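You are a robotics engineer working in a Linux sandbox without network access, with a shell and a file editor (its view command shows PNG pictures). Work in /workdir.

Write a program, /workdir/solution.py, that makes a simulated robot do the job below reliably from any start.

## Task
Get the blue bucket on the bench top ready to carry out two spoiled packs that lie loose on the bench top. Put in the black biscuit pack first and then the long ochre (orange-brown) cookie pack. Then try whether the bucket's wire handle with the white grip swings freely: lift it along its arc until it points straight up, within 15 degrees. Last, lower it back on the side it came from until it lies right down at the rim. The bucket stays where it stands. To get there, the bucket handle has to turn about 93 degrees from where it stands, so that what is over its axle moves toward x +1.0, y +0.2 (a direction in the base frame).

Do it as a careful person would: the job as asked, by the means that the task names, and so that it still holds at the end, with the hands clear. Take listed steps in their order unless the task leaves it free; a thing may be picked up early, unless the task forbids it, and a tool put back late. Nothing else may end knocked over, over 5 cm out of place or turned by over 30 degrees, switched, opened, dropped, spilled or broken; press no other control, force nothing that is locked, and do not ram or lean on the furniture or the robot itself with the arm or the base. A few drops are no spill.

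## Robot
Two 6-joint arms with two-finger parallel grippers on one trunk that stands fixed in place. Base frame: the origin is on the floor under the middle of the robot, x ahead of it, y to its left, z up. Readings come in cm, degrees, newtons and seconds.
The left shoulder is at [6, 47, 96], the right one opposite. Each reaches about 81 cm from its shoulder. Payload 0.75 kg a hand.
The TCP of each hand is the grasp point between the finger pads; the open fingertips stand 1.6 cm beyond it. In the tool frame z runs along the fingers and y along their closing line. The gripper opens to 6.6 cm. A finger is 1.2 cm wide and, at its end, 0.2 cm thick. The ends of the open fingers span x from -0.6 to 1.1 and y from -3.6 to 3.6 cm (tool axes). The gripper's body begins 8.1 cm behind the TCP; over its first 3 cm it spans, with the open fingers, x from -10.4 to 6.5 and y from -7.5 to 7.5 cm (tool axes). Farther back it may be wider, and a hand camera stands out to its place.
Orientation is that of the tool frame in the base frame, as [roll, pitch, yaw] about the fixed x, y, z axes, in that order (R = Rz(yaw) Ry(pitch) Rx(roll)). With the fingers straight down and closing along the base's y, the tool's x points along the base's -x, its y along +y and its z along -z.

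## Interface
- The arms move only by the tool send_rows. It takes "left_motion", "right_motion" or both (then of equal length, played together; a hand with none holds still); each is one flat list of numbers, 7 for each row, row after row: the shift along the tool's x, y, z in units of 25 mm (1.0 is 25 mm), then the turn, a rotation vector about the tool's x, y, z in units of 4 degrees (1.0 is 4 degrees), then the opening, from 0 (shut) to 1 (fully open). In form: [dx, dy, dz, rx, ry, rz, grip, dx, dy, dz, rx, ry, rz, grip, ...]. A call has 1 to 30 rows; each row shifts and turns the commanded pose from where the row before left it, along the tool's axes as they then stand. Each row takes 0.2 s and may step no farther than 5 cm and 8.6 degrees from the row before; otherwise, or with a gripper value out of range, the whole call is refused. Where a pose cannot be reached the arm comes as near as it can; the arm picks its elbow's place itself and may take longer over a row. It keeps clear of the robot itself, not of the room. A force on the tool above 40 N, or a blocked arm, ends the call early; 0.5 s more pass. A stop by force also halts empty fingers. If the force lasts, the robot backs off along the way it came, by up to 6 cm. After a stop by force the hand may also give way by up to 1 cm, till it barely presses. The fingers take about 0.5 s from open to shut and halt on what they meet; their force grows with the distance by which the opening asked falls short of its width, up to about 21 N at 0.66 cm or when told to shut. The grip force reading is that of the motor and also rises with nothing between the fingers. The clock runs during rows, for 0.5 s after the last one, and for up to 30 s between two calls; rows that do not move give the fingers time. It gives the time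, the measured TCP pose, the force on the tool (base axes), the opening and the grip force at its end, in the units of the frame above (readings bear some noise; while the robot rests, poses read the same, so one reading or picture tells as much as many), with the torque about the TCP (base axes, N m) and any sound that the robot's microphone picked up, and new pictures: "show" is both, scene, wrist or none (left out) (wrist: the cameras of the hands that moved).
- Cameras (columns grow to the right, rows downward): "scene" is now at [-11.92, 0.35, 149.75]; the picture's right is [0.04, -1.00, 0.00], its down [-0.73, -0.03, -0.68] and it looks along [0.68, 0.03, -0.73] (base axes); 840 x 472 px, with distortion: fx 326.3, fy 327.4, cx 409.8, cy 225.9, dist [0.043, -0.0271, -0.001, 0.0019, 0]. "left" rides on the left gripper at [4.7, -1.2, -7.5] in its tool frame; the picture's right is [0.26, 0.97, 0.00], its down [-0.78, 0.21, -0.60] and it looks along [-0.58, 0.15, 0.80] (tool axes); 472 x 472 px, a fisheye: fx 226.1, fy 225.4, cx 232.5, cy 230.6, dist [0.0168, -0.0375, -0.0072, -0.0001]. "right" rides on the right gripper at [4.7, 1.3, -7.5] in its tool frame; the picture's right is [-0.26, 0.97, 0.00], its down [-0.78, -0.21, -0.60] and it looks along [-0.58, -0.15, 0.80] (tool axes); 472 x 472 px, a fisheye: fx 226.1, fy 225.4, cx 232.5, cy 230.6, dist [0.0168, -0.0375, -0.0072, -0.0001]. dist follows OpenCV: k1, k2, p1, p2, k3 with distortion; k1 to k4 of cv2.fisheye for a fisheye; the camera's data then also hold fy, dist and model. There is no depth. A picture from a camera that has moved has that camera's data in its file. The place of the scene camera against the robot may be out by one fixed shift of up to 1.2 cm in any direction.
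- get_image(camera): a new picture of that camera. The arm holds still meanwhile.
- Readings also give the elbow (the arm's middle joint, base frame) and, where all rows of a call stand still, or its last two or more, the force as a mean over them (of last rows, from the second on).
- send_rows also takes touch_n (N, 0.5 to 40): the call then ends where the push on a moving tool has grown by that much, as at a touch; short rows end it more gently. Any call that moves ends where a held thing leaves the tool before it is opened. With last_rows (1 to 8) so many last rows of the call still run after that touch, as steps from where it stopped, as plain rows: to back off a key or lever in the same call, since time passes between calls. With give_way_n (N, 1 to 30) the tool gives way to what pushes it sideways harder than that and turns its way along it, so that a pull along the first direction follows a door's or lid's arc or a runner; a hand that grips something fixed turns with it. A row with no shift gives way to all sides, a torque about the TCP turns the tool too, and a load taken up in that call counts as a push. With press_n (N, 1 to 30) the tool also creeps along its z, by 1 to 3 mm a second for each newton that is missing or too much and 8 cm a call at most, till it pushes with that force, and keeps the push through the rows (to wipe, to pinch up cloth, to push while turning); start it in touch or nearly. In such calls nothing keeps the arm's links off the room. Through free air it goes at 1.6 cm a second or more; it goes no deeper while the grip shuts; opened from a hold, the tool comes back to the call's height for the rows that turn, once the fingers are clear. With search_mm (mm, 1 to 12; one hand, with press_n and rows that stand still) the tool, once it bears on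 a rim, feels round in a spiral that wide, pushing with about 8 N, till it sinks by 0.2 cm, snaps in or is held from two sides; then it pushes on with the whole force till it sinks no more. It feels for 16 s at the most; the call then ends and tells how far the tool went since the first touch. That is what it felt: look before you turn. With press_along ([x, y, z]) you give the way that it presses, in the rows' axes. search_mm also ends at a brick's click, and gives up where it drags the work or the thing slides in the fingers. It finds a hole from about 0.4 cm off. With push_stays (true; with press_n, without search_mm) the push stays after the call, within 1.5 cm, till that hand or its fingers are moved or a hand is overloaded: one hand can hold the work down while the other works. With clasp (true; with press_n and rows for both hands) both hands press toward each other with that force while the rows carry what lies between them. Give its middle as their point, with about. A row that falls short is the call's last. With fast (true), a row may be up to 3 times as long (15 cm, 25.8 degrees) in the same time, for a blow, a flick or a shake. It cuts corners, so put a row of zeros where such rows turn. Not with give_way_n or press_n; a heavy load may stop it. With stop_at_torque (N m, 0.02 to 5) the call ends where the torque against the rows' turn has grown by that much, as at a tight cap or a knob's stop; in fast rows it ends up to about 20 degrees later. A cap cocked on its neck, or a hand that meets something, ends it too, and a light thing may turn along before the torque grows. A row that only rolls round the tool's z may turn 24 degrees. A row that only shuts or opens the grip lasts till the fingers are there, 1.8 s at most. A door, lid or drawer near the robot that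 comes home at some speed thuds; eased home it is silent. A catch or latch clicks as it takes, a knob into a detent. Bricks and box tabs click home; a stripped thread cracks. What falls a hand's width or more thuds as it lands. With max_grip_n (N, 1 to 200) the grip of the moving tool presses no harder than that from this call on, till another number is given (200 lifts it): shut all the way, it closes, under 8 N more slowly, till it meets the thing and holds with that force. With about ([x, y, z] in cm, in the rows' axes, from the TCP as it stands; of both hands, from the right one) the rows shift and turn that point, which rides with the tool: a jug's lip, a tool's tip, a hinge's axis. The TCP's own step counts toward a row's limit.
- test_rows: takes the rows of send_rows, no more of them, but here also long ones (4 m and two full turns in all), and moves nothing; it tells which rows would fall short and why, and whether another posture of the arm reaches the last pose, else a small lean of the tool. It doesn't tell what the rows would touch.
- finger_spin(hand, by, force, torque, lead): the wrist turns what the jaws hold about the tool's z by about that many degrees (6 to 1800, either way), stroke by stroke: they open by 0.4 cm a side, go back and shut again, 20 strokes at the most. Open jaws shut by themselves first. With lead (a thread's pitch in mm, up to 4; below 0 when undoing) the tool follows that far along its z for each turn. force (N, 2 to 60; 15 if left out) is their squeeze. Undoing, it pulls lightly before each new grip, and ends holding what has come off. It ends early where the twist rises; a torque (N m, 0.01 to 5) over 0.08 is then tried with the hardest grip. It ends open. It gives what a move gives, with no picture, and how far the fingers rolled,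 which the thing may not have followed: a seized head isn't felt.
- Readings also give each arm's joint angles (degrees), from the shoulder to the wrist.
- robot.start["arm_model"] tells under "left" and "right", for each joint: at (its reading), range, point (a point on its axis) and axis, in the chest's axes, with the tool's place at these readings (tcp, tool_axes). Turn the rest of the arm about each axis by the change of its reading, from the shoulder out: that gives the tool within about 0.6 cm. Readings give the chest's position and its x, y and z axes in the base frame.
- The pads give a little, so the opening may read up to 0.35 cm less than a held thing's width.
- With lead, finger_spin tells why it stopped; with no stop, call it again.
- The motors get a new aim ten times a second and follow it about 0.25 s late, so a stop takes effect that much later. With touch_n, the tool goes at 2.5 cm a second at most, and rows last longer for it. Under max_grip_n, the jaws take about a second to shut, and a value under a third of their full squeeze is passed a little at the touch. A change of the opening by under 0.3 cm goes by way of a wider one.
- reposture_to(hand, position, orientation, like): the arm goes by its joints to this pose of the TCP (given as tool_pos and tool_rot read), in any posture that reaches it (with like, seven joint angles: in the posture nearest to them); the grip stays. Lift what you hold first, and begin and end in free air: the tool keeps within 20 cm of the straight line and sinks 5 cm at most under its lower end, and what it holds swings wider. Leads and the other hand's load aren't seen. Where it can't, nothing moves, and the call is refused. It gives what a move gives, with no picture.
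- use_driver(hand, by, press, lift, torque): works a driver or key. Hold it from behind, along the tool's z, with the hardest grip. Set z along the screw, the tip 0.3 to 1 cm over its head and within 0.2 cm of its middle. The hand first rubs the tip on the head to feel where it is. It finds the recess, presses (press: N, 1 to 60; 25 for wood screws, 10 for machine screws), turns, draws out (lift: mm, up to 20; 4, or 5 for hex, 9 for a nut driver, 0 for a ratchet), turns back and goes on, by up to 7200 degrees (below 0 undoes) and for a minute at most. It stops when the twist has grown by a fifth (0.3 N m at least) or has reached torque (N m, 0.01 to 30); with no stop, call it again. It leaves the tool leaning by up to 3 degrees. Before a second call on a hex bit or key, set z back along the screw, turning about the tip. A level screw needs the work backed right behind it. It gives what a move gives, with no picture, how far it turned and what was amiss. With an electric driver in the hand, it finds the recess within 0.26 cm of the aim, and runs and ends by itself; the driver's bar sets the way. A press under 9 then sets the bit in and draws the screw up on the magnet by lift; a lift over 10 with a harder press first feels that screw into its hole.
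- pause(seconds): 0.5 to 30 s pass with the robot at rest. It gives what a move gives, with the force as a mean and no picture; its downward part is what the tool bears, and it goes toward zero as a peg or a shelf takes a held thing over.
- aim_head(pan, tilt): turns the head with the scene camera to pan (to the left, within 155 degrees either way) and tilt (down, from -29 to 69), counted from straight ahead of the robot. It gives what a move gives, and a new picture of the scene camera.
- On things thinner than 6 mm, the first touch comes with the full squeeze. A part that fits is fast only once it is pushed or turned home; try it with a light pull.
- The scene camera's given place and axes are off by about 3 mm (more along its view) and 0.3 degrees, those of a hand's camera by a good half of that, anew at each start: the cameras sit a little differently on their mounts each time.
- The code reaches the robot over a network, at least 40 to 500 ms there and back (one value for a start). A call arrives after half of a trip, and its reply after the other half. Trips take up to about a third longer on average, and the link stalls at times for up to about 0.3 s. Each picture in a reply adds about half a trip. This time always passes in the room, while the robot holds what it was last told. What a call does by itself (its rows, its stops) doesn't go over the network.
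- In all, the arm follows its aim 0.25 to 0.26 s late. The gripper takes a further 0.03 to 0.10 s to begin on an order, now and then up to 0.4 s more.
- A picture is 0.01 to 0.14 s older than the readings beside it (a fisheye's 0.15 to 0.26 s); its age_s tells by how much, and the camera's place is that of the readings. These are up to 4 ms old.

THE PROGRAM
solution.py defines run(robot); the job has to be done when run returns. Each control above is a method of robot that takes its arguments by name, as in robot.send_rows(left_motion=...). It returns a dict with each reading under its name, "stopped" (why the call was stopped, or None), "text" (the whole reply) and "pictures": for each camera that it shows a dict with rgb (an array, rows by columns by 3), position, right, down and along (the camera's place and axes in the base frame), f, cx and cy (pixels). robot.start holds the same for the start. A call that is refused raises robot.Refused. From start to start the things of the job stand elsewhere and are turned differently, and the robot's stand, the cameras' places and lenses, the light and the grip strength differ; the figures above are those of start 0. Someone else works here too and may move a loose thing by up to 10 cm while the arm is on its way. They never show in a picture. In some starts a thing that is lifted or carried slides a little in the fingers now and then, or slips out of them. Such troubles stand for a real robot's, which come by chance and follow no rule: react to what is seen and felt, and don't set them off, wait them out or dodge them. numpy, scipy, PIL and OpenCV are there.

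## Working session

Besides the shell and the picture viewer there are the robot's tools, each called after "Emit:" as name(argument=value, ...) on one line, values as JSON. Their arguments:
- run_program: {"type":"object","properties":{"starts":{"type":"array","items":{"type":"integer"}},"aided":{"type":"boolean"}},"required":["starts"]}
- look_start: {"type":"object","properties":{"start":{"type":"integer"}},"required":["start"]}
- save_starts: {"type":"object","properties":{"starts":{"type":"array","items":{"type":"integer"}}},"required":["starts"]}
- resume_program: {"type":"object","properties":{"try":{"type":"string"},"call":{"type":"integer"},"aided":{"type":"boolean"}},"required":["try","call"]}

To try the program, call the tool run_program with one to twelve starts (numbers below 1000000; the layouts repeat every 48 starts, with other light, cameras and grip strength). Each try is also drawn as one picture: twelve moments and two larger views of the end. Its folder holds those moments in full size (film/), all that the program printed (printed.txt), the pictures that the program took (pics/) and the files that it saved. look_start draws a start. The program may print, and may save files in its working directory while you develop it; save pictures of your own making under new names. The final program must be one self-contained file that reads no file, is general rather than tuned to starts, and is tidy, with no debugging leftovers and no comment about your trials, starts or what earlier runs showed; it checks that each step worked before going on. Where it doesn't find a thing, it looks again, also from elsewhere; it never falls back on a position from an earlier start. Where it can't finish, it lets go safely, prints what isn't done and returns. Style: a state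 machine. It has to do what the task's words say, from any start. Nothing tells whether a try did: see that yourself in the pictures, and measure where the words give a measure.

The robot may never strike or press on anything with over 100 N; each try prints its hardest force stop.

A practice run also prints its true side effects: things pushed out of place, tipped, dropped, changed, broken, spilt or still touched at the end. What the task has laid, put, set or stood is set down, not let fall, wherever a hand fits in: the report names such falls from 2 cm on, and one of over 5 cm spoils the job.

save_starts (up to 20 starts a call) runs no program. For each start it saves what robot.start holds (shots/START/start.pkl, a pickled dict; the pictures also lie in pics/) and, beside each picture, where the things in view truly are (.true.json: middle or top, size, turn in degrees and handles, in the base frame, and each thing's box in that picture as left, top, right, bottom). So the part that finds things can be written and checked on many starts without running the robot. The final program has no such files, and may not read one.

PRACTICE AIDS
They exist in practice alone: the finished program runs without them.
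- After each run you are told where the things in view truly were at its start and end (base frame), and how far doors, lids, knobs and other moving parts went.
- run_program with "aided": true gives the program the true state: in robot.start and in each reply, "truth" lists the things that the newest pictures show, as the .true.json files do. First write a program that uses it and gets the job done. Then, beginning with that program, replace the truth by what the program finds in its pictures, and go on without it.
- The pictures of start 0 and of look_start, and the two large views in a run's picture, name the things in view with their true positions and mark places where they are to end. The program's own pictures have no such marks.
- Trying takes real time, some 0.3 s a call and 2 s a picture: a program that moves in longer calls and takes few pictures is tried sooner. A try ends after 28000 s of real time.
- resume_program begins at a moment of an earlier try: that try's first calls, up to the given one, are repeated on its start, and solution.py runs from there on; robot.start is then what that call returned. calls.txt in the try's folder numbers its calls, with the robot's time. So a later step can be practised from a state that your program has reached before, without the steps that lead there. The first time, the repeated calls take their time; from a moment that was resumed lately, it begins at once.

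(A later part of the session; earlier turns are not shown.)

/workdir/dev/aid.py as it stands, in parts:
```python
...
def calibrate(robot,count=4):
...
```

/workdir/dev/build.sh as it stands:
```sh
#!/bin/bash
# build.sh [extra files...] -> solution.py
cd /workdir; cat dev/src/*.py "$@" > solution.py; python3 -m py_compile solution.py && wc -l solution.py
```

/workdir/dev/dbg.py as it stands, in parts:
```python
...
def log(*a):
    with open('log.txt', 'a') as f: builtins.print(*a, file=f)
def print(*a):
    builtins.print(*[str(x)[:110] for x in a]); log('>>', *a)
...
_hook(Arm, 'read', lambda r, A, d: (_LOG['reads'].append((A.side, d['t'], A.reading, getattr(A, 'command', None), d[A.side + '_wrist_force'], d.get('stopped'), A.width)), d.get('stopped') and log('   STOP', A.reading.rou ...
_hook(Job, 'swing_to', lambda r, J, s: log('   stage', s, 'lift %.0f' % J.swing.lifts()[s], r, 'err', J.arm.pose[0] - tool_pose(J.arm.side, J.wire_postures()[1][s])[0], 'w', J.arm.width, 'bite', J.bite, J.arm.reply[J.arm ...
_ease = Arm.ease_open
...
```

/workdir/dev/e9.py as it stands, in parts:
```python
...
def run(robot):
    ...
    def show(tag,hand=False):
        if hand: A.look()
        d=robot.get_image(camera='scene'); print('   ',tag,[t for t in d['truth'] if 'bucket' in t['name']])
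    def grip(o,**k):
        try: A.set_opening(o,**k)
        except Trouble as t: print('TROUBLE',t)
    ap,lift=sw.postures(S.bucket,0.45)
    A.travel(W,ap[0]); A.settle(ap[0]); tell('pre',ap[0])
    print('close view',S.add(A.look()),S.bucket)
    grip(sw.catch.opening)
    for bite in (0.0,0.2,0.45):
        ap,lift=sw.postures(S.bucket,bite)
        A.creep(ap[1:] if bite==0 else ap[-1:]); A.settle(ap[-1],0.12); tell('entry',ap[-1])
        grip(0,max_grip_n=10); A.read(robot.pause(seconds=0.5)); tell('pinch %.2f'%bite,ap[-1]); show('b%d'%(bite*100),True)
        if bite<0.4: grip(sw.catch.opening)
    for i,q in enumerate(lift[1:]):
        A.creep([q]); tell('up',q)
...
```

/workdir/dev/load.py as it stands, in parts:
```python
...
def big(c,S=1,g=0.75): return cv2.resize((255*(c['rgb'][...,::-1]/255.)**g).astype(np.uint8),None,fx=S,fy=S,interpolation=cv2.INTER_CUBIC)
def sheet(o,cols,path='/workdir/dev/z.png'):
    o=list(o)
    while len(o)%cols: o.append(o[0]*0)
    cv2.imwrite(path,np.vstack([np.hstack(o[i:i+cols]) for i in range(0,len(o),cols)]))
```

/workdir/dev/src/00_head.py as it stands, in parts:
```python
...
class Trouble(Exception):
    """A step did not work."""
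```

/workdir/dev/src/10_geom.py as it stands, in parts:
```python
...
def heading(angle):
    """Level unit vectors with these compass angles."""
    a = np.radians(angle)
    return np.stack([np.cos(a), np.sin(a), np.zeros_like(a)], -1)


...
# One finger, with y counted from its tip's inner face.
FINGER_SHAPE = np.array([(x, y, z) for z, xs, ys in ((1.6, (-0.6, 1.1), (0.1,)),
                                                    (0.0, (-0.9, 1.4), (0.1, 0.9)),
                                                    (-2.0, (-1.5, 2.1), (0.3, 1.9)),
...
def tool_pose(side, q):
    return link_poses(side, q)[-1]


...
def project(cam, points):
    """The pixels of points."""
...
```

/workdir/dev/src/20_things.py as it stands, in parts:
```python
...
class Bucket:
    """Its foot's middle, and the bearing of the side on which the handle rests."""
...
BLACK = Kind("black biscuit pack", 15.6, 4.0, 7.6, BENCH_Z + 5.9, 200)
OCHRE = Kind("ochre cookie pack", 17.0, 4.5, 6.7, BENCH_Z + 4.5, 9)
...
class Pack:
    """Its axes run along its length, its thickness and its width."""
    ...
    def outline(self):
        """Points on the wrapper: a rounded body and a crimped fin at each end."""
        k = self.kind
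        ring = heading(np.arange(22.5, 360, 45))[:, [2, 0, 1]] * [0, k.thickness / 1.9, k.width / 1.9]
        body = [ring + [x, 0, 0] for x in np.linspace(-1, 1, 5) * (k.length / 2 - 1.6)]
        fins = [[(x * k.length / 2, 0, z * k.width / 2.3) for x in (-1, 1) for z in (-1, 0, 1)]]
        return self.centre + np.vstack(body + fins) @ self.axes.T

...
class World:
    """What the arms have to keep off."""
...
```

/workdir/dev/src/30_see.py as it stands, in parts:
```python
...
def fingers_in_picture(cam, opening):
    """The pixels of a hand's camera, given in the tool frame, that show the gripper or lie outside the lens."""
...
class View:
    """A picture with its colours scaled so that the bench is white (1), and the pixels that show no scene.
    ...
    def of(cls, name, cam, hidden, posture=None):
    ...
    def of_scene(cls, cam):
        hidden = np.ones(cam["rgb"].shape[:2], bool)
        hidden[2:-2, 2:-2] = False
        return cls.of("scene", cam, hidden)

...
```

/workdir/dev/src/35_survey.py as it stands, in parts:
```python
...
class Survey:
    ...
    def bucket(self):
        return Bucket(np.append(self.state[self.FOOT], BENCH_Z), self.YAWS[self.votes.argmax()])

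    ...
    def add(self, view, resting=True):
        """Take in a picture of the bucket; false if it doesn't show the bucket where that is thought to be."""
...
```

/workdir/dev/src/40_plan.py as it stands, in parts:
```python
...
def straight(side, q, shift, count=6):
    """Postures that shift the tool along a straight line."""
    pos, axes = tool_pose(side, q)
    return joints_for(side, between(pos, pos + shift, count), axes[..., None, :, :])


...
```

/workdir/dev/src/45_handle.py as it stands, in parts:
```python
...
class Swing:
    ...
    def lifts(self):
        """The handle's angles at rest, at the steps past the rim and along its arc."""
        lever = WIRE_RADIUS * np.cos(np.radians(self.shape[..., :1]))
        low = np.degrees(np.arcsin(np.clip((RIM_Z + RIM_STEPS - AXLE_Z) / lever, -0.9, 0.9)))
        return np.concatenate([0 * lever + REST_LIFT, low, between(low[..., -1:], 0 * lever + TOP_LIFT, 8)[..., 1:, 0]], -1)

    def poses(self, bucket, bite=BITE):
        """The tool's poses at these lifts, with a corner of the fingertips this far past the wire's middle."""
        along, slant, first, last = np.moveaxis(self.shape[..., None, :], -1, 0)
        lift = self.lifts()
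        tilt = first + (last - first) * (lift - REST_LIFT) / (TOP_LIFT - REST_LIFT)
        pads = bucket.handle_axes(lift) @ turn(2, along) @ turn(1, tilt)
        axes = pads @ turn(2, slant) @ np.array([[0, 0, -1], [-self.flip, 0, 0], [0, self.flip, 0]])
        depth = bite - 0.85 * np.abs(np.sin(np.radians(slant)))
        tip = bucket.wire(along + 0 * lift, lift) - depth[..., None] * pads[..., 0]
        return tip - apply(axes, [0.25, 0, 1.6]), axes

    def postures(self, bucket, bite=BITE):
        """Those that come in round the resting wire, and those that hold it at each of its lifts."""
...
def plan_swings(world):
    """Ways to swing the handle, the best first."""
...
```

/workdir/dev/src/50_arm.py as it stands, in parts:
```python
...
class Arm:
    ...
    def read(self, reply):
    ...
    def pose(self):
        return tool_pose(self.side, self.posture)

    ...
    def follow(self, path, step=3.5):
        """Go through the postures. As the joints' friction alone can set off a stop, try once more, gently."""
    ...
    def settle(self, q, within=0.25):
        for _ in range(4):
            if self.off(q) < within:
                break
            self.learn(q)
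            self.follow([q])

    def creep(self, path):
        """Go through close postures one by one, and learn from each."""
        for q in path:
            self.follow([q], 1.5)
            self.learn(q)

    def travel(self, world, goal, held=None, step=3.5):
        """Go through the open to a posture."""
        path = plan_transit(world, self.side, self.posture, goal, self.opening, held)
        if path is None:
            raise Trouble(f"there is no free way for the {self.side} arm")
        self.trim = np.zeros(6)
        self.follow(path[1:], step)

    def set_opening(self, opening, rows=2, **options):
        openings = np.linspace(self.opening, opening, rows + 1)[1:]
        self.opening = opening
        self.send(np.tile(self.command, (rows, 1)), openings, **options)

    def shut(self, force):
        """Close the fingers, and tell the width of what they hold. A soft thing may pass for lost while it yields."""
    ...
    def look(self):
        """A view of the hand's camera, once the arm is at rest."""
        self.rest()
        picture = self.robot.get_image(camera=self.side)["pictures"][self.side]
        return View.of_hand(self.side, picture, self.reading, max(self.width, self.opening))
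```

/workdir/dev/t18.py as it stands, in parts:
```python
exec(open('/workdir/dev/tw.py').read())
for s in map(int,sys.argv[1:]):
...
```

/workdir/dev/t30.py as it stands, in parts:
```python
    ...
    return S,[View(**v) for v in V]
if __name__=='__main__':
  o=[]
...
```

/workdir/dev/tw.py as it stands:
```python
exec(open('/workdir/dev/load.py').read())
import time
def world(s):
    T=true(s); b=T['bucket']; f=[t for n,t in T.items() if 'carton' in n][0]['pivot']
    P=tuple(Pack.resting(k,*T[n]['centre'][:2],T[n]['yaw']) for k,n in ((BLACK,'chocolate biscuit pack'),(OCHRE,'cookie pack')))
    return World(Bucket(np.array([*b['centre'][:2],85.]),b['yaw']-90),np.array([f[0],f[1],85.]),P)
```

Emit:
run_program(starts=[1,19,8], aided=true)

```text
start 1: the program ran to its end; ended at 470 s after 241 calls; force stops 0; side effects: none; picture: runs/023_start1/film.png
truly, at the start (base frame, cm): chocolate biscuit pack middle [41.2, -28.5, 88.7], turned -102.0 degrees; bucket middle [48.2, -3.0, 98.2], turned 175.0 degrees; cookie pack middle [41.9, 25.4, 88.3], turned -83.0 degrees; bucket handle middle [49.3, 10.2, 108.8], turned to 93.0 degrees (shut 93.0, open -93.0); stock carton left flap middle [53.8, -42.0, 108.6], turned to 52.3 degrees (shut -90.0, open 60.0); print key middle [64.0, 49.5, 93.3], slid to -0.0 (shut 0.0, open 0.3); clear key middle [64.0, 44.5, 93.3], slid to -0.0 (shut 0.0, open 0.3)
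truly, at the end (base frame, cm): bucket middle [49.4, -4.8, 98.2], turned 176.0 degrees; bucket handle middle [50.3, 8.5, 108.8], turned to 93.0 degrees (shut 93.0, open -93.0); stock carton left flap middle [53.8, -42.0, 108.6], turned to 52.3 degrees (shut -90.0, open 60.0); clear key middle [64.0, 44.5, 93.3], slid to -0.0 (shut 0.0, open 0.3); print key middle [64.0, 49.5, 93.3], slid to -0.0 (shut 0.0, open 0.3)
truly, parts that move: bucket handle turns from 93 (shut) to -93 (open) degrees: 93 at the start, 5.4 to 93 on the way, 93 at the end; stock carton left flap turns from -90 (shut) to 60 (open) degrees: 52.3 at the start, 52.3 to 52.3 on the way, 52.3 at the end; print key slides from 0 (shut) to 3 (open) mm: -0 at the start, -0 to -0 on the way, -0 at the end; clear key slides from 0 (shut) to 3 (open) mm: -0 at the start, -0 to -0 on the way, -0 at the end; stock carton back flap turns from -90 (shut) to 60 (open) degrees: 38.2 at the start, 38.2 to 38.2 on the way, 38.2 at the end; stock carton front flap turns from -90 (shut) to 60 (open) degrees: 55.4 at the start, 55.4 to 55.4 on the way, 55.4 at the end; station power switch turns from -12 (shut) to 12 (open) degrees: 12 at the start, 12 to 12 on the way, 12 at the end; label roll lid turns from 0 (shut) to 93 (open) degrees: -0 at the start, -0 to -0 on the way, -0 at the end
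The black biscuit pack is in the bucket.
The ochre cookie pack is in the bucket.
Trouble in f: the left arm was stopped in row 3 (left hand): the held thing left the tool; the commanded pose 
Trouble in pinch: the fingertips did not find the wire
Trouble in pinch: the fingertips did not find the wire
The handle swings up freely.
The handle lies at the rim again. All is done.

start 19: the program ran to its end; ended at 315 s after 134 calls; force stops 0; side effects: none; picture: runs/023_start19/film.png
truly, at the start (base frame, cm): chocolate biscuit pack middle [47.6, -19.6, 88.7], turned 12.0 degrees; bucket middle [48.6, 1.6, 98.2], turned 177.0 degrees; cookie pack middle [34.9, 30.3, 88.3], turned -102.0 degrees; bucket handle middle [49.4, 14.8, 108.8], turned to 93.0 degrees (shut 93.0, open -93.0); stock carton left flap middle [58.8, -37.0, 108.6], turned to 52.3 degrees (shut -90.0, open 60.0); clear key middle [69.0, 49.5, 93.3], slid to -0.0 (shut 0.0, open 0.3)
truly, at the end (base frame, cm): chocolate biscuit pack middle [49.5, 1.3, 89.1]; bucket middle [47.6, 1.1, 98.2], turned 172.0 degrees; cookie pack middle [51.5, 0.8, 95.5]; bucket handle middle [49.4, 14.3, 108.8], turned to 93.0 degrees (shut 93.0, open -93.0); stock carton left flap middle [58.8, -37.0, 108.6], turned to 52.3 degrees (shut -90.0, open 60.0)
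truly, parts that move: bucket handle turns from 93 (shut) to -93 (open) degrees: 93 at the start, 7.6 to 93 on the way, 93 at the end; stock carton left flap turns from -90 (shut) to 60 (open) degrees: 52.3 at the start, 52.3 to 52.3 on the way, 52.3 at the end; clear key slides from 0 (shut) to 3 (open) mm: -0 at the start, -0 to -0 on the way, -0 at the end; print key slides from 0 (shut) to 3 (open) mm: -0 at the start, -0 to -0 on the way, -0 at the end; stock carton back flap turns from -90 (shut) to 60 (open) degrees: 38.2 at the start, 38.2 to 38.2 on the way, 38.2 at the end; station power switch turns from -12 (shut) to 12 (open) degrees: 12 at the start, 12 to 12 on the way, 12 at the end
The black biscuit pack is in the bucket.
The ochre cookie pack is in the bucket.
The handle swings up freely.
The handle lies at the rim again. All is done.

start 8: the program ran to its end; ended at 745 s after 405 calls; force stops 0; side effects: none; picture: runs/023_start8/film.png
truly, at the start (base frame, cm): chocolate biscuit pack middle [33.5, -22.3, 88.7], turned 51.0 degrees; bucket middle [55.2, 4.6, 98.2], turned -171.0 degrees; cookie pack middle [33.5, 25.6, 88.3], turned 96.0 degrees; bucket handle middle [53.0, 17.7, 108.8], turned to 93.0 degrees (shut 93.0, open -93.0); stock carton left flap middle [58.8, -32.0, 108.6], turned to 52.3 degrees (shut -90.0, open 60.0)
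truly, at the end (base frame, cm): bucket middle [57.1, 3.6, 98.2], turned -171.0 degrees; bucket handle middle [55.0, 16.7, 108.8], turned to 93.0 degrees (shut 93.0, open -93.0); stock carton left flap middle [58.8, -32.0, 108.6], turned to 52.3 degrees (shut -90.0, open 60.0)
truly, parts that move: bucket handle turns from 93 (shut) to -93 (open) degrees: 93 at the start, 3.8 to 93 on the way, 93 at the end; stock carton left flap turns from -90 (shut) to 60 (open) degrees: 52.3 at the start, 52.3 to 52.3 on the way, 52.3 at the end; clear key slides from 0 (shut) to 3 (open) mm: -0 at the start, -0 to -0 on the way, -0 at the end; spray bottle trigger turns from 0 (shut) to 20 (open) degrees: -0 at the start, -0 to -0 on the way, -0 at the end; station power switch turns from -12 (shut) to 12 (open) degrees: 12 at the start, 12 to 12 on the way, 12 at the end; print key slides from 0 (shut) to 3 (open) mm: -0 at the start, -0 to -0 on the way, -0 at the end; label roll lid turns from 0 (shut) to 93 (open) degrees: -0 at the start, -0 to -0 on the way, -0 at the end; stock carton back flap turns from -90 (shut) to 60 (open) degrees: 38.2 at the start, 38.2 to 38.2 on the way, 38.2 at the end
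Trouble in grasp: the fingers missed the black biscuit pack
Trouble in grasp: the fingers missed the black biscuit pack
Trouble in grasp: the fingers missed the black biscuit pack
Trouble in grasp: the fingers missed the black biscuit pack
Trouble in grasp: the fingers missed the black biscuit pack
The black biscuit pack is in the bucket.
The ochre cookie pack is in the bucket.
Trouble in f: the left arm was stopped in row 7 (left hand): the held thing left the tool; the commanded pose 
Trouble in pinch: the fingertips did not find the wire
Trouble in f: the right arm was stopped in row 3 (right hand): the held thing left the tool; the commanded pos
The handle swings up freely.
The handle lies at the rim again. All is done.
```

```bash
cd /workdir
cut -c1-190 runs/023_start1/log.txt | grep -v "TRUE.*scene"
```

```text
survey_bench t0 cpu2 r [ 30.  -47.  115.8] w 6.59 
calibrate t38 cpu6 l [ 30.4  47.9 115.8] w 6.59 (array([-0.8,  0.2, -0.1,  3.8,  0.1, -0.2,  0.1, -0.1]), Bucket(foot=array([48.5 , -2.49, 85.  ]), yaw=np.float64(86.0)))
calibrate t70 cpu2 r [ 30.5 -46.8 115.7] w 6.59 (array([ 0.1,  0.2, -0.1,  0.1, -0.2, -2. ,  0.1, -0.1]), Bucket(foot=array([48.26, -2.75, 85.  ]), yaw=np.float64(84.0)))
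locate t70 cpu2 r [ 30.5 -46.8 115.7] w 6.59 (array([ 41.62, -28.33]), 76, np.False_)
choose t70 cpu13 r [ 30.5 -46.8 115.7] w 6.59 ('right', Hold(offset=4.5, slope=50, camera_down=True), 5.2, True)
   seen (array([ 41.39, -29.13]), 79, np.False_)
reach t94 cpu0 r [ 39.1 -38.4  97.5] w 6.59 (array([ 41.39, -29.13]), 79, np.False_)
   share 0.84
   share 0.88
   shut 1.87 32.1 [ 40.36 -33.46  90.65]
grasp t108 cpu0 r [ 40.4 -33.4  95.9] w 1.87 
   release at [47.32 -4.43 95.12] err [ 0.13 -0.22  0.05] w 1.87 planned COM [49.54 -1.97 91.42]
      TRUE held right ('chocol', ([49.9, -1.8, 91.5], 97.9, None)) ('bucket', ([48.3, -2.9, 98.2], None, 175.0)) ('cookie', ([41.9, 25.4, 88.3], None, -83.0)) ('bucket', 93.0)
put_in t137 cpu4 r [ 45.8  -6.  122.1] w 6.59 
>> The black biscuit pack is in the bucket.
check_bucket t145 cpu1 r [ 50.   -1.4 117.2] w 6.59 (array([48.93, -2.31]), -128)
locate t155 cpu2 r [ 30.4 -47.  115.9] w 6.59 (array([42.81, 25.72]), 96, np.False_)
choose t38 cpu14 l [ 30.5  47.8 115.9] w 6.59 ('left', Hold(offset=5, slope=40, camera_down=True), 3.0, True)
   seen (array([43.88, 26.27]), 108, np.False_)
   seen (array([43.94, 25.93]), 109, np.False_)
reach t180 cpu1 l [40.  37.8 95.1] w 6.59 (array([43.94, 25.93]), 109, np.False_)
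   share 0.75
   share 0.65
   shut 2.73 5.1 [42.56 30.48 89.47]
grasp t197 cpu0 l [42.2 30.5 94.5] w 2.61 
   release at [47.37 -1.58 97.02] err [0.34 0.29 0.27] w 2.03 planned COM [49.84 -4.53 93.63]
      TRUE held left ('chocol', ([49.7, -3.8, 89.2], 93.4, None)) ('bucket', ([48.3, -2.9, 98.2], None, 175.0)) ('cookie', ([48.8, -5.8, 95.4], 99.4, None)) ('bucket', 93.0)
put_in t228 cpu2 l [ 43.7   2.  122.7] w 6.59 
>> The ochre cookie pack is in the bucket.
check_bucket t235 cpu0 l [ 47.4  -2.3 118.1] w 6.59 (array([48.84, -3.84]), -58)
plan_swing t244 cpu4 l [ 30.2  47.1 115.9] w 6.59 ('left', 1, array([33., 26.,  5., 12.]), Bucket(foot=array([48.3 , -2.74, 85.  ]), yaw=np.float64(86.0)))
   shut 0.27 32.7 [ 39.97  10.93 108.66]
pinch t264 cpu0 l [ 40.   10.9 108.7] w 0.27 
   stage 1 lift 2 True err [-0.08  0.14 -0.33] w 0.31 bite 0.3 [-0.3, 0.5, -12.0]
   stage 2 lift 6 True err [-0.02  0.   -0.01] w 0.27 bite 0.3 [-1.2, 0.2, -11.5]
   STOP [-54.  -3. 124. 143.  36. -56.] stopped in row 3 (left hand): the held thing left the tool; the commanded pose is now the 
raise_handle t269 cpu0 l [ 39.7  10.7 111.5] w 0.0 
>> Trouble in f: the left arm was stopped in row 3 (left hand): the held thing left the tool; the commanded pose is now the measured one
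recover t274 cpu0 l [ 34.   15.  111.9] w 1.76 
plan_swing t280 cpu3 l [ 30.2  47.3 115.7] w 1.76 ('left', 1, array([34., 25.,  6., 12.]), Bucket(foot=array([48.37, -2.81, 85.  ]), yaw=np.float64(86.0)))
   view rejected left
   shut 0.0 26.1 [ 39.82  10.68 108.64]
   STOP [-54.   3. 127. 149.  50. -74.] stopped in row 2 (left hand): the held thing left the tool; the commanded pose is now the 
   shut 0.0 25.6 [ 39.9   10.48 108.61]
   shut 0.0 25.9 [ 40.08  10.38 108.69]
   shut 0.0 25.9 [ 40.07  10.16 108.76]
   shut 0.0 26.0 [ 39.91   9.94 108.78]
pinch t328 cpu1 l [ 39.9   9.9 108.8] w 1.72 
>> Trouble in pinch: the fingertips did not find the wire
recover t333 cpu0 l [ 34.1  14.1 108.4] w 1.72 
plan_swing t339 cpu3 l [ 30.   47.2 115.7] w 1.72 ('left', -1, array([30.,  4.,  7., 29.]), Bucket(foot=array([48.51, -3.04, 85.  ]), yaw=np.float64(86.0)))
   shut 0.0 25.3 [ 41.75  11.1  108.71]
   shut 0.0 25.6 [ 41.74  10.84 108.56]
   shut 0.0 25.7 [ 41.83  10.76 108.69]
   shut 0.0 25.6 [ 41.8   10.6  108.45]
   shut 0.0 25.9 [ 42.14  10.43 108.57]
pinch t381 cpu1 l [ 42.2  10.4 108.6] w 1.72 
>> Trouble in pinch: the fingertips did not find the wire
recover t386 cpu0 l [ 38.4  16.4 108.1] w 1.72 
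plan_swing t155 cpu3 r [ 30.4 -47.  115.9] w 6.59 ('right', -1, array([49., 44.,  3.,  3.]), Bucket(foot=array([48.81, -3.51, 85.  ]), yaw=np.float64(86.0)))
   shut 0.0 26.2 [ 36.35   6.58 108.89]
   shut 0.0 24.6 [ 36.5    6.47 108.97]
   shut 0.31 33.4 [ 36.75   6.26 109.04]
pinch t422 cpu1 r [ 36.8   6.3 109. ] w 0.31 
   stage 1 lift 2 True err [ 0.21 -0.06 -0.06] w 0.31 bite 0.3 [0.5, 0.9, -9.8]
   stage 2 lift 7 True err [ 0.18 -0.09 -0.07] w 0.31 bite 0.3 [1.7, -1.1, -8.5]
   stage 3 lift 12 True err [ 0.17 -0.05  0.07] w 0.31 bite 0.3 [0.9, -3.6, -10.6]
   stage 4 lift 17 True err [ 0.04 -0.17  0.45] w 0.31 bite 0.3 [8.2, 32.2, 1.4]
   stage 5 lift 22 True err [-0.01  0.01 -0.02] w 0.31 bite 0.3 [3.4, 10.4, -4.7]
   stage 6 lift 31 True err [-0.19  0.11 -0.3 ] w 0.31 bite 0.3 [8.6, 33.3, 1.2]
   stage 7 lift 40 True err [-0.06  0.14 -0.11] w 0.31 bite 0.3 [6.8, 32.5, 1.9]
   stage 8 lift 49 True err [-0.11  0.12 -0.1 ] w 0.31 bite 0.3 [4.0, 19.8, -0.8]
   stage 9 lift 58 True err [-0.07  0.04  0.02] w 0.31 bite 0.3 [5.4, 28.7, 2.9]
   stage 10 lift 67 True err [-0.06 -0.   -0.  ] w 0.31 bite 0.3 [4.9, 27.0, 2.9]
   stage 11 lift 76 True err [ 0.   -0.02  0.05] w 0.31 bite 0.3 [5.5, 25.8, 3.6]
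   stage 12 lift 85 True err [0.01 0.04 0.02] w 0.31 bite 0.3 [4.0, 24.8, 2.6]
>> The handle swings up freely.
raise_handle t441 cpu0 r [ 36.1  -2.6 119.4] w 0.31 
      TRUE top right ('bucket', ([49.4, -4.8, 98.3], None, 176.0)) ('bucket', 5.4)
   stage 11 lift 76 True err [ 0.16  0.05 -0.02] w 0.31 bite 0.3 [-7.1, -20.4, -3.2]
   stage 10 lift 67 True err [ 0.15  0.06 -0.05] w 0.31 bite 0.3 [-5.4, -23.3, -4.9]
   stage 9 lift 58 True err [ 0.13  0.02 -0.09] w 0.31 bite 0.3 [-5.2, -24.7, -6.8]
   stage 8 lift 49 True err [ 0.1  -0.07 -0.03] w 0.31 bite 0.3 [-0.3, -3.8, 1.8]
   stage 7 lift 40 True err [ 0.07  0.01 -0.22] w 0.31 bite 0.3 [-5.0, -26.9, -6.2]
   stage 6 lift 31 True err [ 0.09 -0.04 -0.08] w 0.31 bite 0.3 [-6.7, -27.2, -5.9]
   stage 5 lift 22 True err [ 0.09 -0.06  0.12] w 0.31 bite 0.3 [-2.3, -15.9, -2.4]
   stage 4 lift 17 True err [-0.02  0.09 -0.01] w 0.31 bite 0.3 [-4.5, -29.6, -4.7]
   stage 3 lift 12 True err [-0.04  0.02  0.26] w 0.31 bite 0.3 [1.1, 5.6, 6.0]
   stage 2 lift 7 True err [-0.08  0.11 -0.26] w 0.31 bite 0.3 [2.9, 9.5, 4.4]
   stage 1 lift 2 True err [-0.09  0.01  0.24] w 0.31 bite 0.3 [1.6, 4.2, 4.9]
   stage 0 lift -3 True err [-0.09  0.01  0.23] w 0.31 bite 0.3 [0.8, 5.8, 5.0]
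lower_handle t462 cpu0 r [ 32.2   7.9 108.7] w 1.72 
>> The handle lies at the rim again. All is done.
check_handle t470 cpu1 r [ 30.4 -47.  115.7] w 1.72 
```

```bash
cd /workdir; grep -v "TRUE.*scene\|stage.*True.*w 0.[23]" runs/023_start8/log.txt | cut -c1-170 | sed -n '4,200p' | grep -v "^recover\|^locate\|share\|^reach" ; echo; grep -v "TRUE.*scene" runs/023_start19/log.txt | grep "stage\|shut\|TRUE\|release\|plan_swing\|share" | cut -c1-150
```

```text
calibrate t76 cpu2 r [ 30.1 -47.3 115.8] w 6.59 (array([-0.8, -0.3,  0.1, -0. ,  0.1, -0.7,  0.1, -0.1]), Bucket(foot=array([55.85,  3.92, 85.  ]), yaw=np.float64(100.0))
choose t76 cpu18 r [ 30.1 -47.3 115.8] w 6.59 ('right', Hold(offset=0, slope=90, camera_down=True), 6.9, False)
   seen (array([ 33.64, -22.94]), 50, np.False_)
   shut 2.15 31.0 [ 33.61 -22.93  90.64]
grasp t117 cpu0 r [ 33.6 -23.   95.9] w 2.15 
   release at [ 37.   -16.56  90.82] err [ 0.09 -0.09 -0.08] w 2.15 planned COM [ 37.   -16.56  88.72]
      TRUE held right ('chocol', ([36.5, -15.9, 88.9], 93.4, None)) ('bucket', ([55.2, 4.6, 98.2], None, -171.0)) ('cookie', ([33.5, 25.6, 88.3], None, 96.0)) ('bucket', 
set_down t134 cpu0 r [ 36.9 -16.5 100. ] w 6.55 
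choose t39 cpu0 l [ 31.5  46.5 115.8] w 6.59 ('left', Hold(offset=5, slope=40, camera_down=True), 6.7, True)
   seen (array([ 36.64, -14.19]), 110, np.False_)
   seen (array([ 36.67, -14.16]), 111, np.False_)
   shut 1.03 33.0 [34.81 -9.66 90.92]
grasp t163 cpu0 l [34.8 -9.7 90.9] w 1.03 
>> Trouble in grasp: the fingers missed the black biscuit pack
choose t174 cpu0 l [ 30.3  46.8 115.6] w 6.59 ('left', Hold(offset=5, slope=40, camera_down=True), 6.7, True)
   seen (array([ 36.85, -13.86]), 112, np.False_)
   seen (array([ 36.92, -13.99]), 112, np.False_)
   shut 0.29 31.4 [34.91 -9.46 90.67]
grasp t201 cpu0 l [34.9 -9.5 90.7] w 0.29 
>> Trouble in grasp: the fingers missed the black biscuit pack
choose t212 cpu0 l [ 30.1  46.9 115.5] w 6.55 ('left', Hold(offset=5, slope=40, camera_down=True), 6.7, True)
   seen (array([ 40.43, -13.65]), 135, np.False_)
   seen (array([ 40.21, -13.52]), 132, np.False_)
   shut 0.82 32.4 [37.03 -9.96 90.96]
grasp t238 cpu0 l [ 37. -10.  91.] w 0.82 
>> Trouble in grasp: the fingers missed the black biscuit pack
choose t249 cpu0 l [ 30.2  46.9 115.6] w 6.59 ('left', Hold(offset=5, slope=40, camera_down=True), 6.7, True)
   seen (array([ 40.35, -13.44]), 125, np.False_)
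   seen (array([ 40.41, -13.53]), 125, np.False_)
   shut 0.55 33.2 [37.68 -9.45 90.86]
grasp t274 cpu0 l [37.7 -9.4 90.9] w 0.55 
>> Trouble in grasp: the fingers missed the black biscuit pack
choose t286 cpu0 l [ 30.2  47.  115.6] w 6.59 ('left', Hold(offset=5, slope=40, camera_down=True), 6.7, True)
   seen (array([ 41.16, -13.5 ]), 128, np.False_)
   seen (array([ 41.07, -13.34]), 127, np.False_)
   shut 0.84 32.8 [38.08 -9.45 91.  ]
grasp t312 cpu0 l [38.1 -9.5 91. ] w 0.84 
>> Trouble in grasp: the fingers missed the black biscuit pack
choose t323 cpu0 l [ 30.1  47.1 115.6] w 6.57 ('left', Hold(offset=5, slope=40, camera_down=True), 6.7, True)
   seen (array([ 46.37, -11.69]), -9, np.False_)
   seen (array([ 46.24, -11.87]), 167, np.False_)
   shut 1.79 32.9 [ 41.44 -10.92  90.95]
grasp t354 cpu0 l [ 41.4 -10.5  95.9] w 1.77 
   release at [54.86  4.67 96.85] err [-0.11 -0.05 -0.06] w 1.81 planned COM [57.54  2.35 92.74]
      TRUE held left ('chocol', ([58.1, 4.1, 92.2], 98.6, None)) ('bucket', ([55.9, 4.6, 98.2], None, -170.0)) ('cookie', ([33.5, 25.6, 88.3], None, 96.0)) ('bucket', 93.
put_in t380 cpu1 l [ 51.7   7.4 121.4] w 6.57 
>> The black biscuit pack is in the bucket.
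check_bucket t388 cpu1 l [ 54.    3.9 118.2] w 6.57 (array([57.49,  4.82]), 157)
choose t398 cpu14 l [ 30.2  46.9 115.8] w 6.57 ('left', Hold(offset=3.5, slope=75, camera_down=False), 4.0, True)
   seen (array([33.62, 25.59]), 95, np.False_)
   shut 2.91 5.7 [33.98 22.22 89.12]
grasp t439 cpu0 l [33.9 22.2 94.6] w 2.75 
   release at [56.41  4.77 97.74] err [-0.19  0.07  0.24] w 2.38 planned COM [56.54  6.95 94.76]
      TRUE held left ('chocol', ([56.7, 6.6, 89.2], 93.2, None)) ('bucket', ([55.9, 4.6, 98.2], None, -170.0)) ('cookie', ([56.8, 7.6, 95.8], 102.8, None)) ('bucket', 93.
put_in t470 cpu2 l [ 52.8   5.1 127.3] w 6.57 
>> The ochre cookie pack is in the bucket.
check_bucket t476 cpu0 l [ 54.8   4.5 117.8] w 6.57 (array([57.96,  4.66]), -82)
plan_swing t485 cpu3 l [ 30.2  47.  115.8] w 6.57 ('left', 1, array([34., 32.,  4., 14.]), Bucket(foot=array([56.17,  3.97, 85.  ]), yaw=np.float64(101.0)))
   shut 0.0 24.3 [ 44.39  14.49 108.69]
   shut 0.3 33.2 [ 44.56  14.29 108.72]
pinch t510 cpu1 l [ 44.6  14.3 108.7] w 0.3 
   STOP [-58.   4.  94.  84.  49.  36.] stopped in row 7 (left hand): the held thing left the tool; the commanded pose is now the 
raise_handle t523 cpu0 l [ 45.1  10.9 118.6] w 0.0 
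>> Trouble in f: the left arm was stopped in row 7 (left hand): the held thing left the tool; the commanded pose is now the measured one
plan_swing t532 cpu3 l [ 30.1  47.4 116. ] w 1.69 ('left', 1, array([36., 31.,  4., 15.]), Bucket(foot=array([56.5 ,  3.98, 85.  ]), yaw=np.float64(102.0)))
   shut 0.0 25.3 [ 44.06  13.71 108.94]
   shut 0.0 23.8 [ 44.18  13.61 108.87]
   shut 0.0 25.7 [ 44.23  13.54 108.84]
   shut 0.0 26.0 [ 44.45  13.43 108.45]
   shut 0.0 26.3 [ 44.66  13.52 108.72]
pinch t577 cpu1 l [ 44.6  13.5 108.7] w 1.69 
>> Trouble in pinch: the fingertips did not find the wire
plan_swing t139 cpu3 r [ 30.2 -47.  115.7] w 6.55 ('right', -1, array([50., 42.,  1.,  2.]), Bucket(foot=array([56.7,  3.8, 85. ]), yaw=np.float64(102.0)))
   view rejected right
   shut 0.0 24.9 [ 41.98  10.59 109.  ]
   shut 0.0 26.3 [ 42.19  10.5  108.64]
   shut 0.0 26.3 [ 42.34  10.41 109.06]
   shut 0.3 32.9 [ 42.51  10.29 108.9 ]
pinch t632 cpu1 r [ 42.5  10.3 108.9] w 0.3 
   STOP [ 72.  42.  50. -94.  58.  27.] stopped in row 3 (right hand): the held thing left the tool; the commanded pose is now the
raise_handle t639 cpu0 r [ 42.6   9.5 113.8] w 0.0 
>> Trouble in f: the right arm was stopped in row 3 (right hand): the held thing left the tool; the commanded pose is now the measured one
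plan_swing t650 cpu3 r [ 30.  -47.5 115.8] w 1.69 ('right', -1, array([50., 42.,  2.,  0.]), Bucket(foot=array([56.88,  3.67, 85.  ]), yaw=np.float64(102.0)))
   shut 0.0 25.3 [ 42.25  10.28 109.  ]
   shut 0.0 24.1 [ 42.51  10.1  108.89]
   shut 0.3 32.9 [ 42.73   9.87 108.99]
pinch t694 cpu1 r [ 42.7   9.9 109. ] w 0.3 
>> The handle swings up freely.
raise_handle t715 cpu0 r [ 44.6   1.2 119. ] w 0.3 
      TRUE top right ('bucket', ([57.2, 3.6, 98.5], None, -169.0)) ('bucket', 3.8)
lower_handle t738 cpu0 r [ 37.7  10.4 109.1] w 1.75 
>> The handle lies at the rim again. All is done.
check_handle t745 cpu1 r [ 30.1 -47.5 115.7] w 1.75 

   share 0.90
   share 0.94
   shut 2.05 24.8 [ 42.61 -20.48  90.91]
   release at [47.38  0.13 95.57] err [-0.16 -0.24 -0.75] w 2.05 planned COM [49.71  2.39 91.23]
      TRUE held right ('chocol', ([49.4, 2.9, 91.3], 98.3, None)) ('bucket', ([48.6, 1.6, 98.2], None, 177.0)) ('cookie', ([34.9, 30.3, 88.3], None, -
   share 0.76
   share 0.64
   shut 2.45 7.0 [36.65 35.05 89.48]
   release at [49.58  4.05 96.98] err [0.32 0.31 1.19] w 2.23 planned COM [51.87  1.09 93.47]
      TRUE held left ('chocol', ([49.8, 1.5, 89.0], 93.0, None)) ('bucket', ([48.6, 1.6, 98.2], None, 177.0)) ('cookie', ([51.6, 0.4, 94.7], 99.8, Non
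plan_swing t244 cpu4 l [ 30.1  46.9 115.7] w 6.55 ('left', -1, array([30.,  1.,  6., 23.]), Bucket(foot=array([48.57,  1.47, 85.  ]), yaw=np.float64(8
   shut 0.32 26.5 [ 41.99  15.82 108.71]
   stage 1 lift 2 True err [-0.08 -0.03 -0.28] w 0.32 bite 0.3 [0.1, -1.4, -11.3]
   stage 2 lift 5 True err [-0.04  0.04 -0.21] w 0.32 bite 0.3 [0.3, -1.0, -10.9]
   stage 3 lift 9 True err [0.01 0.12 0.04] w 0.36 bite 0.3 [-1.2, -0.6, -10.5]
   stage 4 lift 13 True err [0.03 0.1  0.03] w 0.36 bite 0.3 [1.6, 2.3, -10.5]
   stage 5 lift 17 True err [-0.03 -0.01  0.09] w 0.36 bite 0.3 [1.0, 2.2, -9.7]
   stage 6 lift 26 True err [-0.08 -0.09  0.02] w 0.36 bite 0.3 [2.0, 0.7, -8.9]
   stage 7 lift 36 True err [-0.18 -0.06  0.15] w 0.4 bite 0.3 [0.6, 2.5, -7.1]
   stage 8 lift 46 True err [ 0.1   0.02 -0.29] w 0.4 bite 0.3 [-8.9, 9.1, -7.0]
   stage 9 lift 56 True err [ 0.16  0.05 -0.17] w 0.4 bite 0.3 [-8.3, 9.8, -9.6]
   stage 10 lift 65 True err [ 0.05  0.   -0.02] w 0.4 bite 0.3 [-9.0, 11.6, -12.7]
   stage 11 lift 75 True err [0.03 0.06 0.02] w 0.4 bite 0.3 [-10.2, 15.4, -15.8]
   stage 12 lift 85 True err [0.02 0.04 0.12] w 0.4 bite 0.3 [-11.1, 18.2, -17.8]
      TRUE top left ('chocol', ([49.8, 1.3, 89.1], 92.9, None)) ('bucket', ([48.2, 0.7, 98.3], None, 173.0)) ('cookie', ([51.9, 0.6, 95.5], 99.8, None
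   stage 11 lift 75 True err [0.05 0.08 0.02] w 0.4 bite 0.3 [14.4, -16.7, 15.0]
   stage 10 lift 65 True err [-0.07  0.08 -0.11] w 0.4 bite 0.3 [13.3, -14.8, 10.5]
   stage 9 lift 56 True err [-0.05 -0.08 -0.12] w 0.4 bite 0.3 [11.8, -11.9, 7.6]
   stage 8 lift 46 True err [ 0.01 -0.02 -0.08] w 0.4 bite 0.3 [13.5, -9.0, 5.3]
   stage 7 lift 36 True err [-0.08 -0.01  0.03] w 0.36 bite 0.3 [13.0, -9.0, 3.4]
   stage 6 lift 26 True err [-0.09  0.07  0.44] w 0.36 bite 0.3 [6.3, -7.4, 1.4]
   stage 5 lift 17 True err [ 0.19 -0.09 -0.53] w 0.32 bite 0.3 [0.4, -2.9, 6.0]
   stage 4 lift 13 True err [ 0.17 -0.05 -0.16] w 0.32 bite 0.3 [0.0, -3.9, 5.3]
   stage 3 lift 9 True err [ 0.09  0.06 -0.02] w 0.32 bite 0.3 [1.0, -3.0, 6.5]
   stage 2 lift 5 True err [0.09 0.08 0.06] w 0.32 bite 0.3 [0.8, -0.5, 5.9]
   stage 1 lift 2 True err [0.07 0.06 0.05] w 0.32 bite 0.3 [2.2, -1.3, 6.1]
   stage 0 lift -3 True err [0.01 0.01 0.03] w 0.32 bite 0.3 [2.5, 0.4, 6.1]
```

```bash
cd /workdir
cat > dev/vw.py <<'EOF'
# vw.py run cols scale tag|index ...   draws logged views with the pack outline
exec(open('/workdir/dev/tw.py').read())
K={'b':BLACK,'o':OCHRE}
def P(t): return t and Pack(K[t[0]],t[1],t[2])
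def LOG(run): return pickle.load(open(f'/workdir/runs/{run}/dbg.pkl','rb'))
def mkview(e):
    if e['name']=='scene': return View.of_scene(e['raw'])
    return View.of(e['name'],e['raw'],fingers_in_picture(e['raw'],e['opening']),e['posture'])
def mkworld(e): return World(Bucket(*e['bucket']),e['carton'])
def hull(im,cam,p,col): cv2.polylines(im,[cv2.convexHull(project(cam,p.outline()).astype(np.int32))],True,col)
def tile(e,i,sc):
    im=big(e['cam'])
    if e.get('before'): hull(im,e['cam'],P(e['before']),(255,0,0))
    if e.get('pack'): hull(im,e['cam'],P(e['pack']),(0,255,0))
    if im.shape[1]>700: im=im[:,184:656]
    im=cv2.resize(im,None,fx=sc,fy=sc,interpolation=cv2.INTER_AREA); cv2.putText(im,'%d %s %s'%(i,e['tag'],'%.2f'%e['r'] if 'r' in e else ''),(3,14),0,.5,(0,255,255),1); return im
if __name__=='__main__' and len(sys.argv)>1:
    V=LOG(sys.argv[1])['views']
    if len(sys.argv)<4: print([(i,e['tag'],e['name'][0]) for i,e in enumerate(V)])
    else: sheet([tile(V[int(i)],int(i),float(sys.argv[3])) for i in sys.argv[4:]],int(sys.argv[2]))
EOF
python3 dev/vw.py 023_start8 | cut -c1-400; python3 dev/vw.py 023_start8 5 0.7 4 5 6 7 9 10 13 14 15 16
```

```text
[(0, 'find', 's'), (1, 'find', 's'), (2, 'find', 's'), (3, 'find', 's'), (4, 'find', 'r'), (5, 'share', 'r'), (6, 'share', 'r'), (7, 'find', 'l'), (8, 'find', 'l'), (9, 'share', 'l'), (10, 'share', 'l'), (11, 'find', 's'), (12, 'find', 's'), (13, 'find', 'l'), (14, 'find', 'l'), (15, 'share', 'l'), (16, 'share', 'l'), (17, 'find', 's'), (18, 'find', 's'), (19, 'find', 'l'), (20, 'find', 'l'), (21,
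```

View /workdir/dev/z.png

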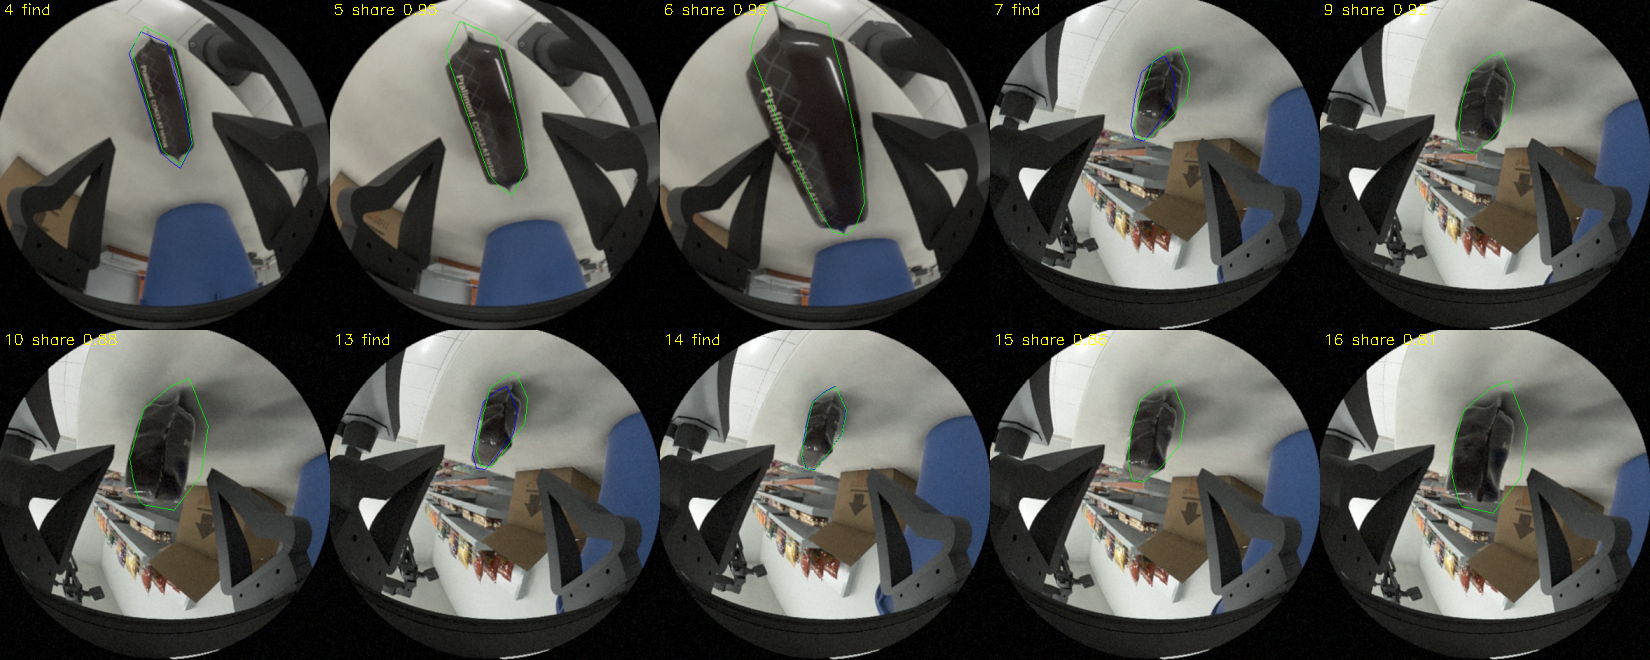

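```bash
cd /workdir; python3 - <<'EOF'
p='dev/src/10_geom.py'; s=open(p).read()
s=s.replace("((1.6, (-0.6, 1.1), (0.1,)),","((1.6, (-0.1, 0.9), (0.1,)),").replace("(0.0, (-0.9, 1.4), (0.1, 0.9)),","(0.0, (-0.7, 1.3), (0.1, 0.9)),")
open(p,'w').write(s)
p='dev/src/45_handle.py'; s=open(p).read()
s=s.replace("bite - 0.85 * np.abs","bite - 0.5 * np.abs").replace("[0.25, 0, 1.6]","[0.4, 0, 1.6]")
open(p,'w').write(s)
EOF
cat > dev/e12.py <<'EOF'
def run(robot):
    S,arms,W=calibrate(robot); W=replace(W,packs=W.packs)
    sw=plan_swings(W)[0]; A=arms[sw.side]; print(sw)
    def tr():
        T=robot.get_image(camera='scene')['truth']; b=[t for t in T if t['name']=='bucket'][0]; h=[t for t in T if 'handle' in t['name']]
        return np.array(b['centre']),b['yaw'],b['tilt'],h and round(93-3-h[0]['now'],1)
    c0,y0,_,_=tr()
    A.travel(W,sw.postures(S.bucket)[0][0]); b0=S.bucket
    print('close view',S.add(A.look()),S.bucket.foot-b0.foot,S.bucket.yaw,'true',y0-90)
    A.set_opening(1.7); A.creep(sw.postures(S.bucket,-0.2)[0][:-1]); out=heading(S.bucket.yaw+sw.shape[0]); B=S.bucket
    def pinch(b):
        c,y,_,_=tr(); B=Bucket(S.bucket.foot+(c-c0)*[1,1,0],S.bucket.yaw+y-y0); ap,arc=sw.postures(B,b)
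        A.creep(ap[-1:]); A.settle(ap[-1],0.1); e=A.pose[0]-tool_pose(A.side,ap[-1])[0]; w=A.shut(200)
        print('bite %.2f (reached %.2f, z %.2f)'%(b,b-e@out,e[2]),'w',w,'pushed in %.2f'%((c-tr()[0])@out)); return arc,w
    for b in (-0.2,0.0,0.2):
        pinch(b); A.set_opening(1.7)
    for b in (0.35,0.55,0.75):
        arc,w=pinch(b); A.trim*=0
        try:
            for i in (1,2,3,4,5,4,3,2,1,0):
                A.creep(arc[i][None]); e=A.pose[0]-tool_pose(A.side,arc[i])[0]; c,y,t,h=tr()
                print('    ',i,'lift %.0f'%sw.lifts()[i],'true',h,'tilt',t,'out %.2f z %.2f'%(e@out,e[2]),'w',A.width,'bucket',c-c0,y-y0)
                if i==5: A.trim*=0
                if t>6: raise Trouble('tilt')
        except Trouble as t:
            print('TROUBLE',str(t)[:80]); A.set_opening(1.7,rows=5); A.follow(straight(A.side,A.posture,-4*A.pose[1][:,2]),1.5); A.follow(sw.postures(S.bucket,-.4)[0][:-1],1.5)
        A.set_opening(1.7)
EOF
dev/build.sh dev/aid.py dev/e12.py
```

```text
1742 solution.py
```

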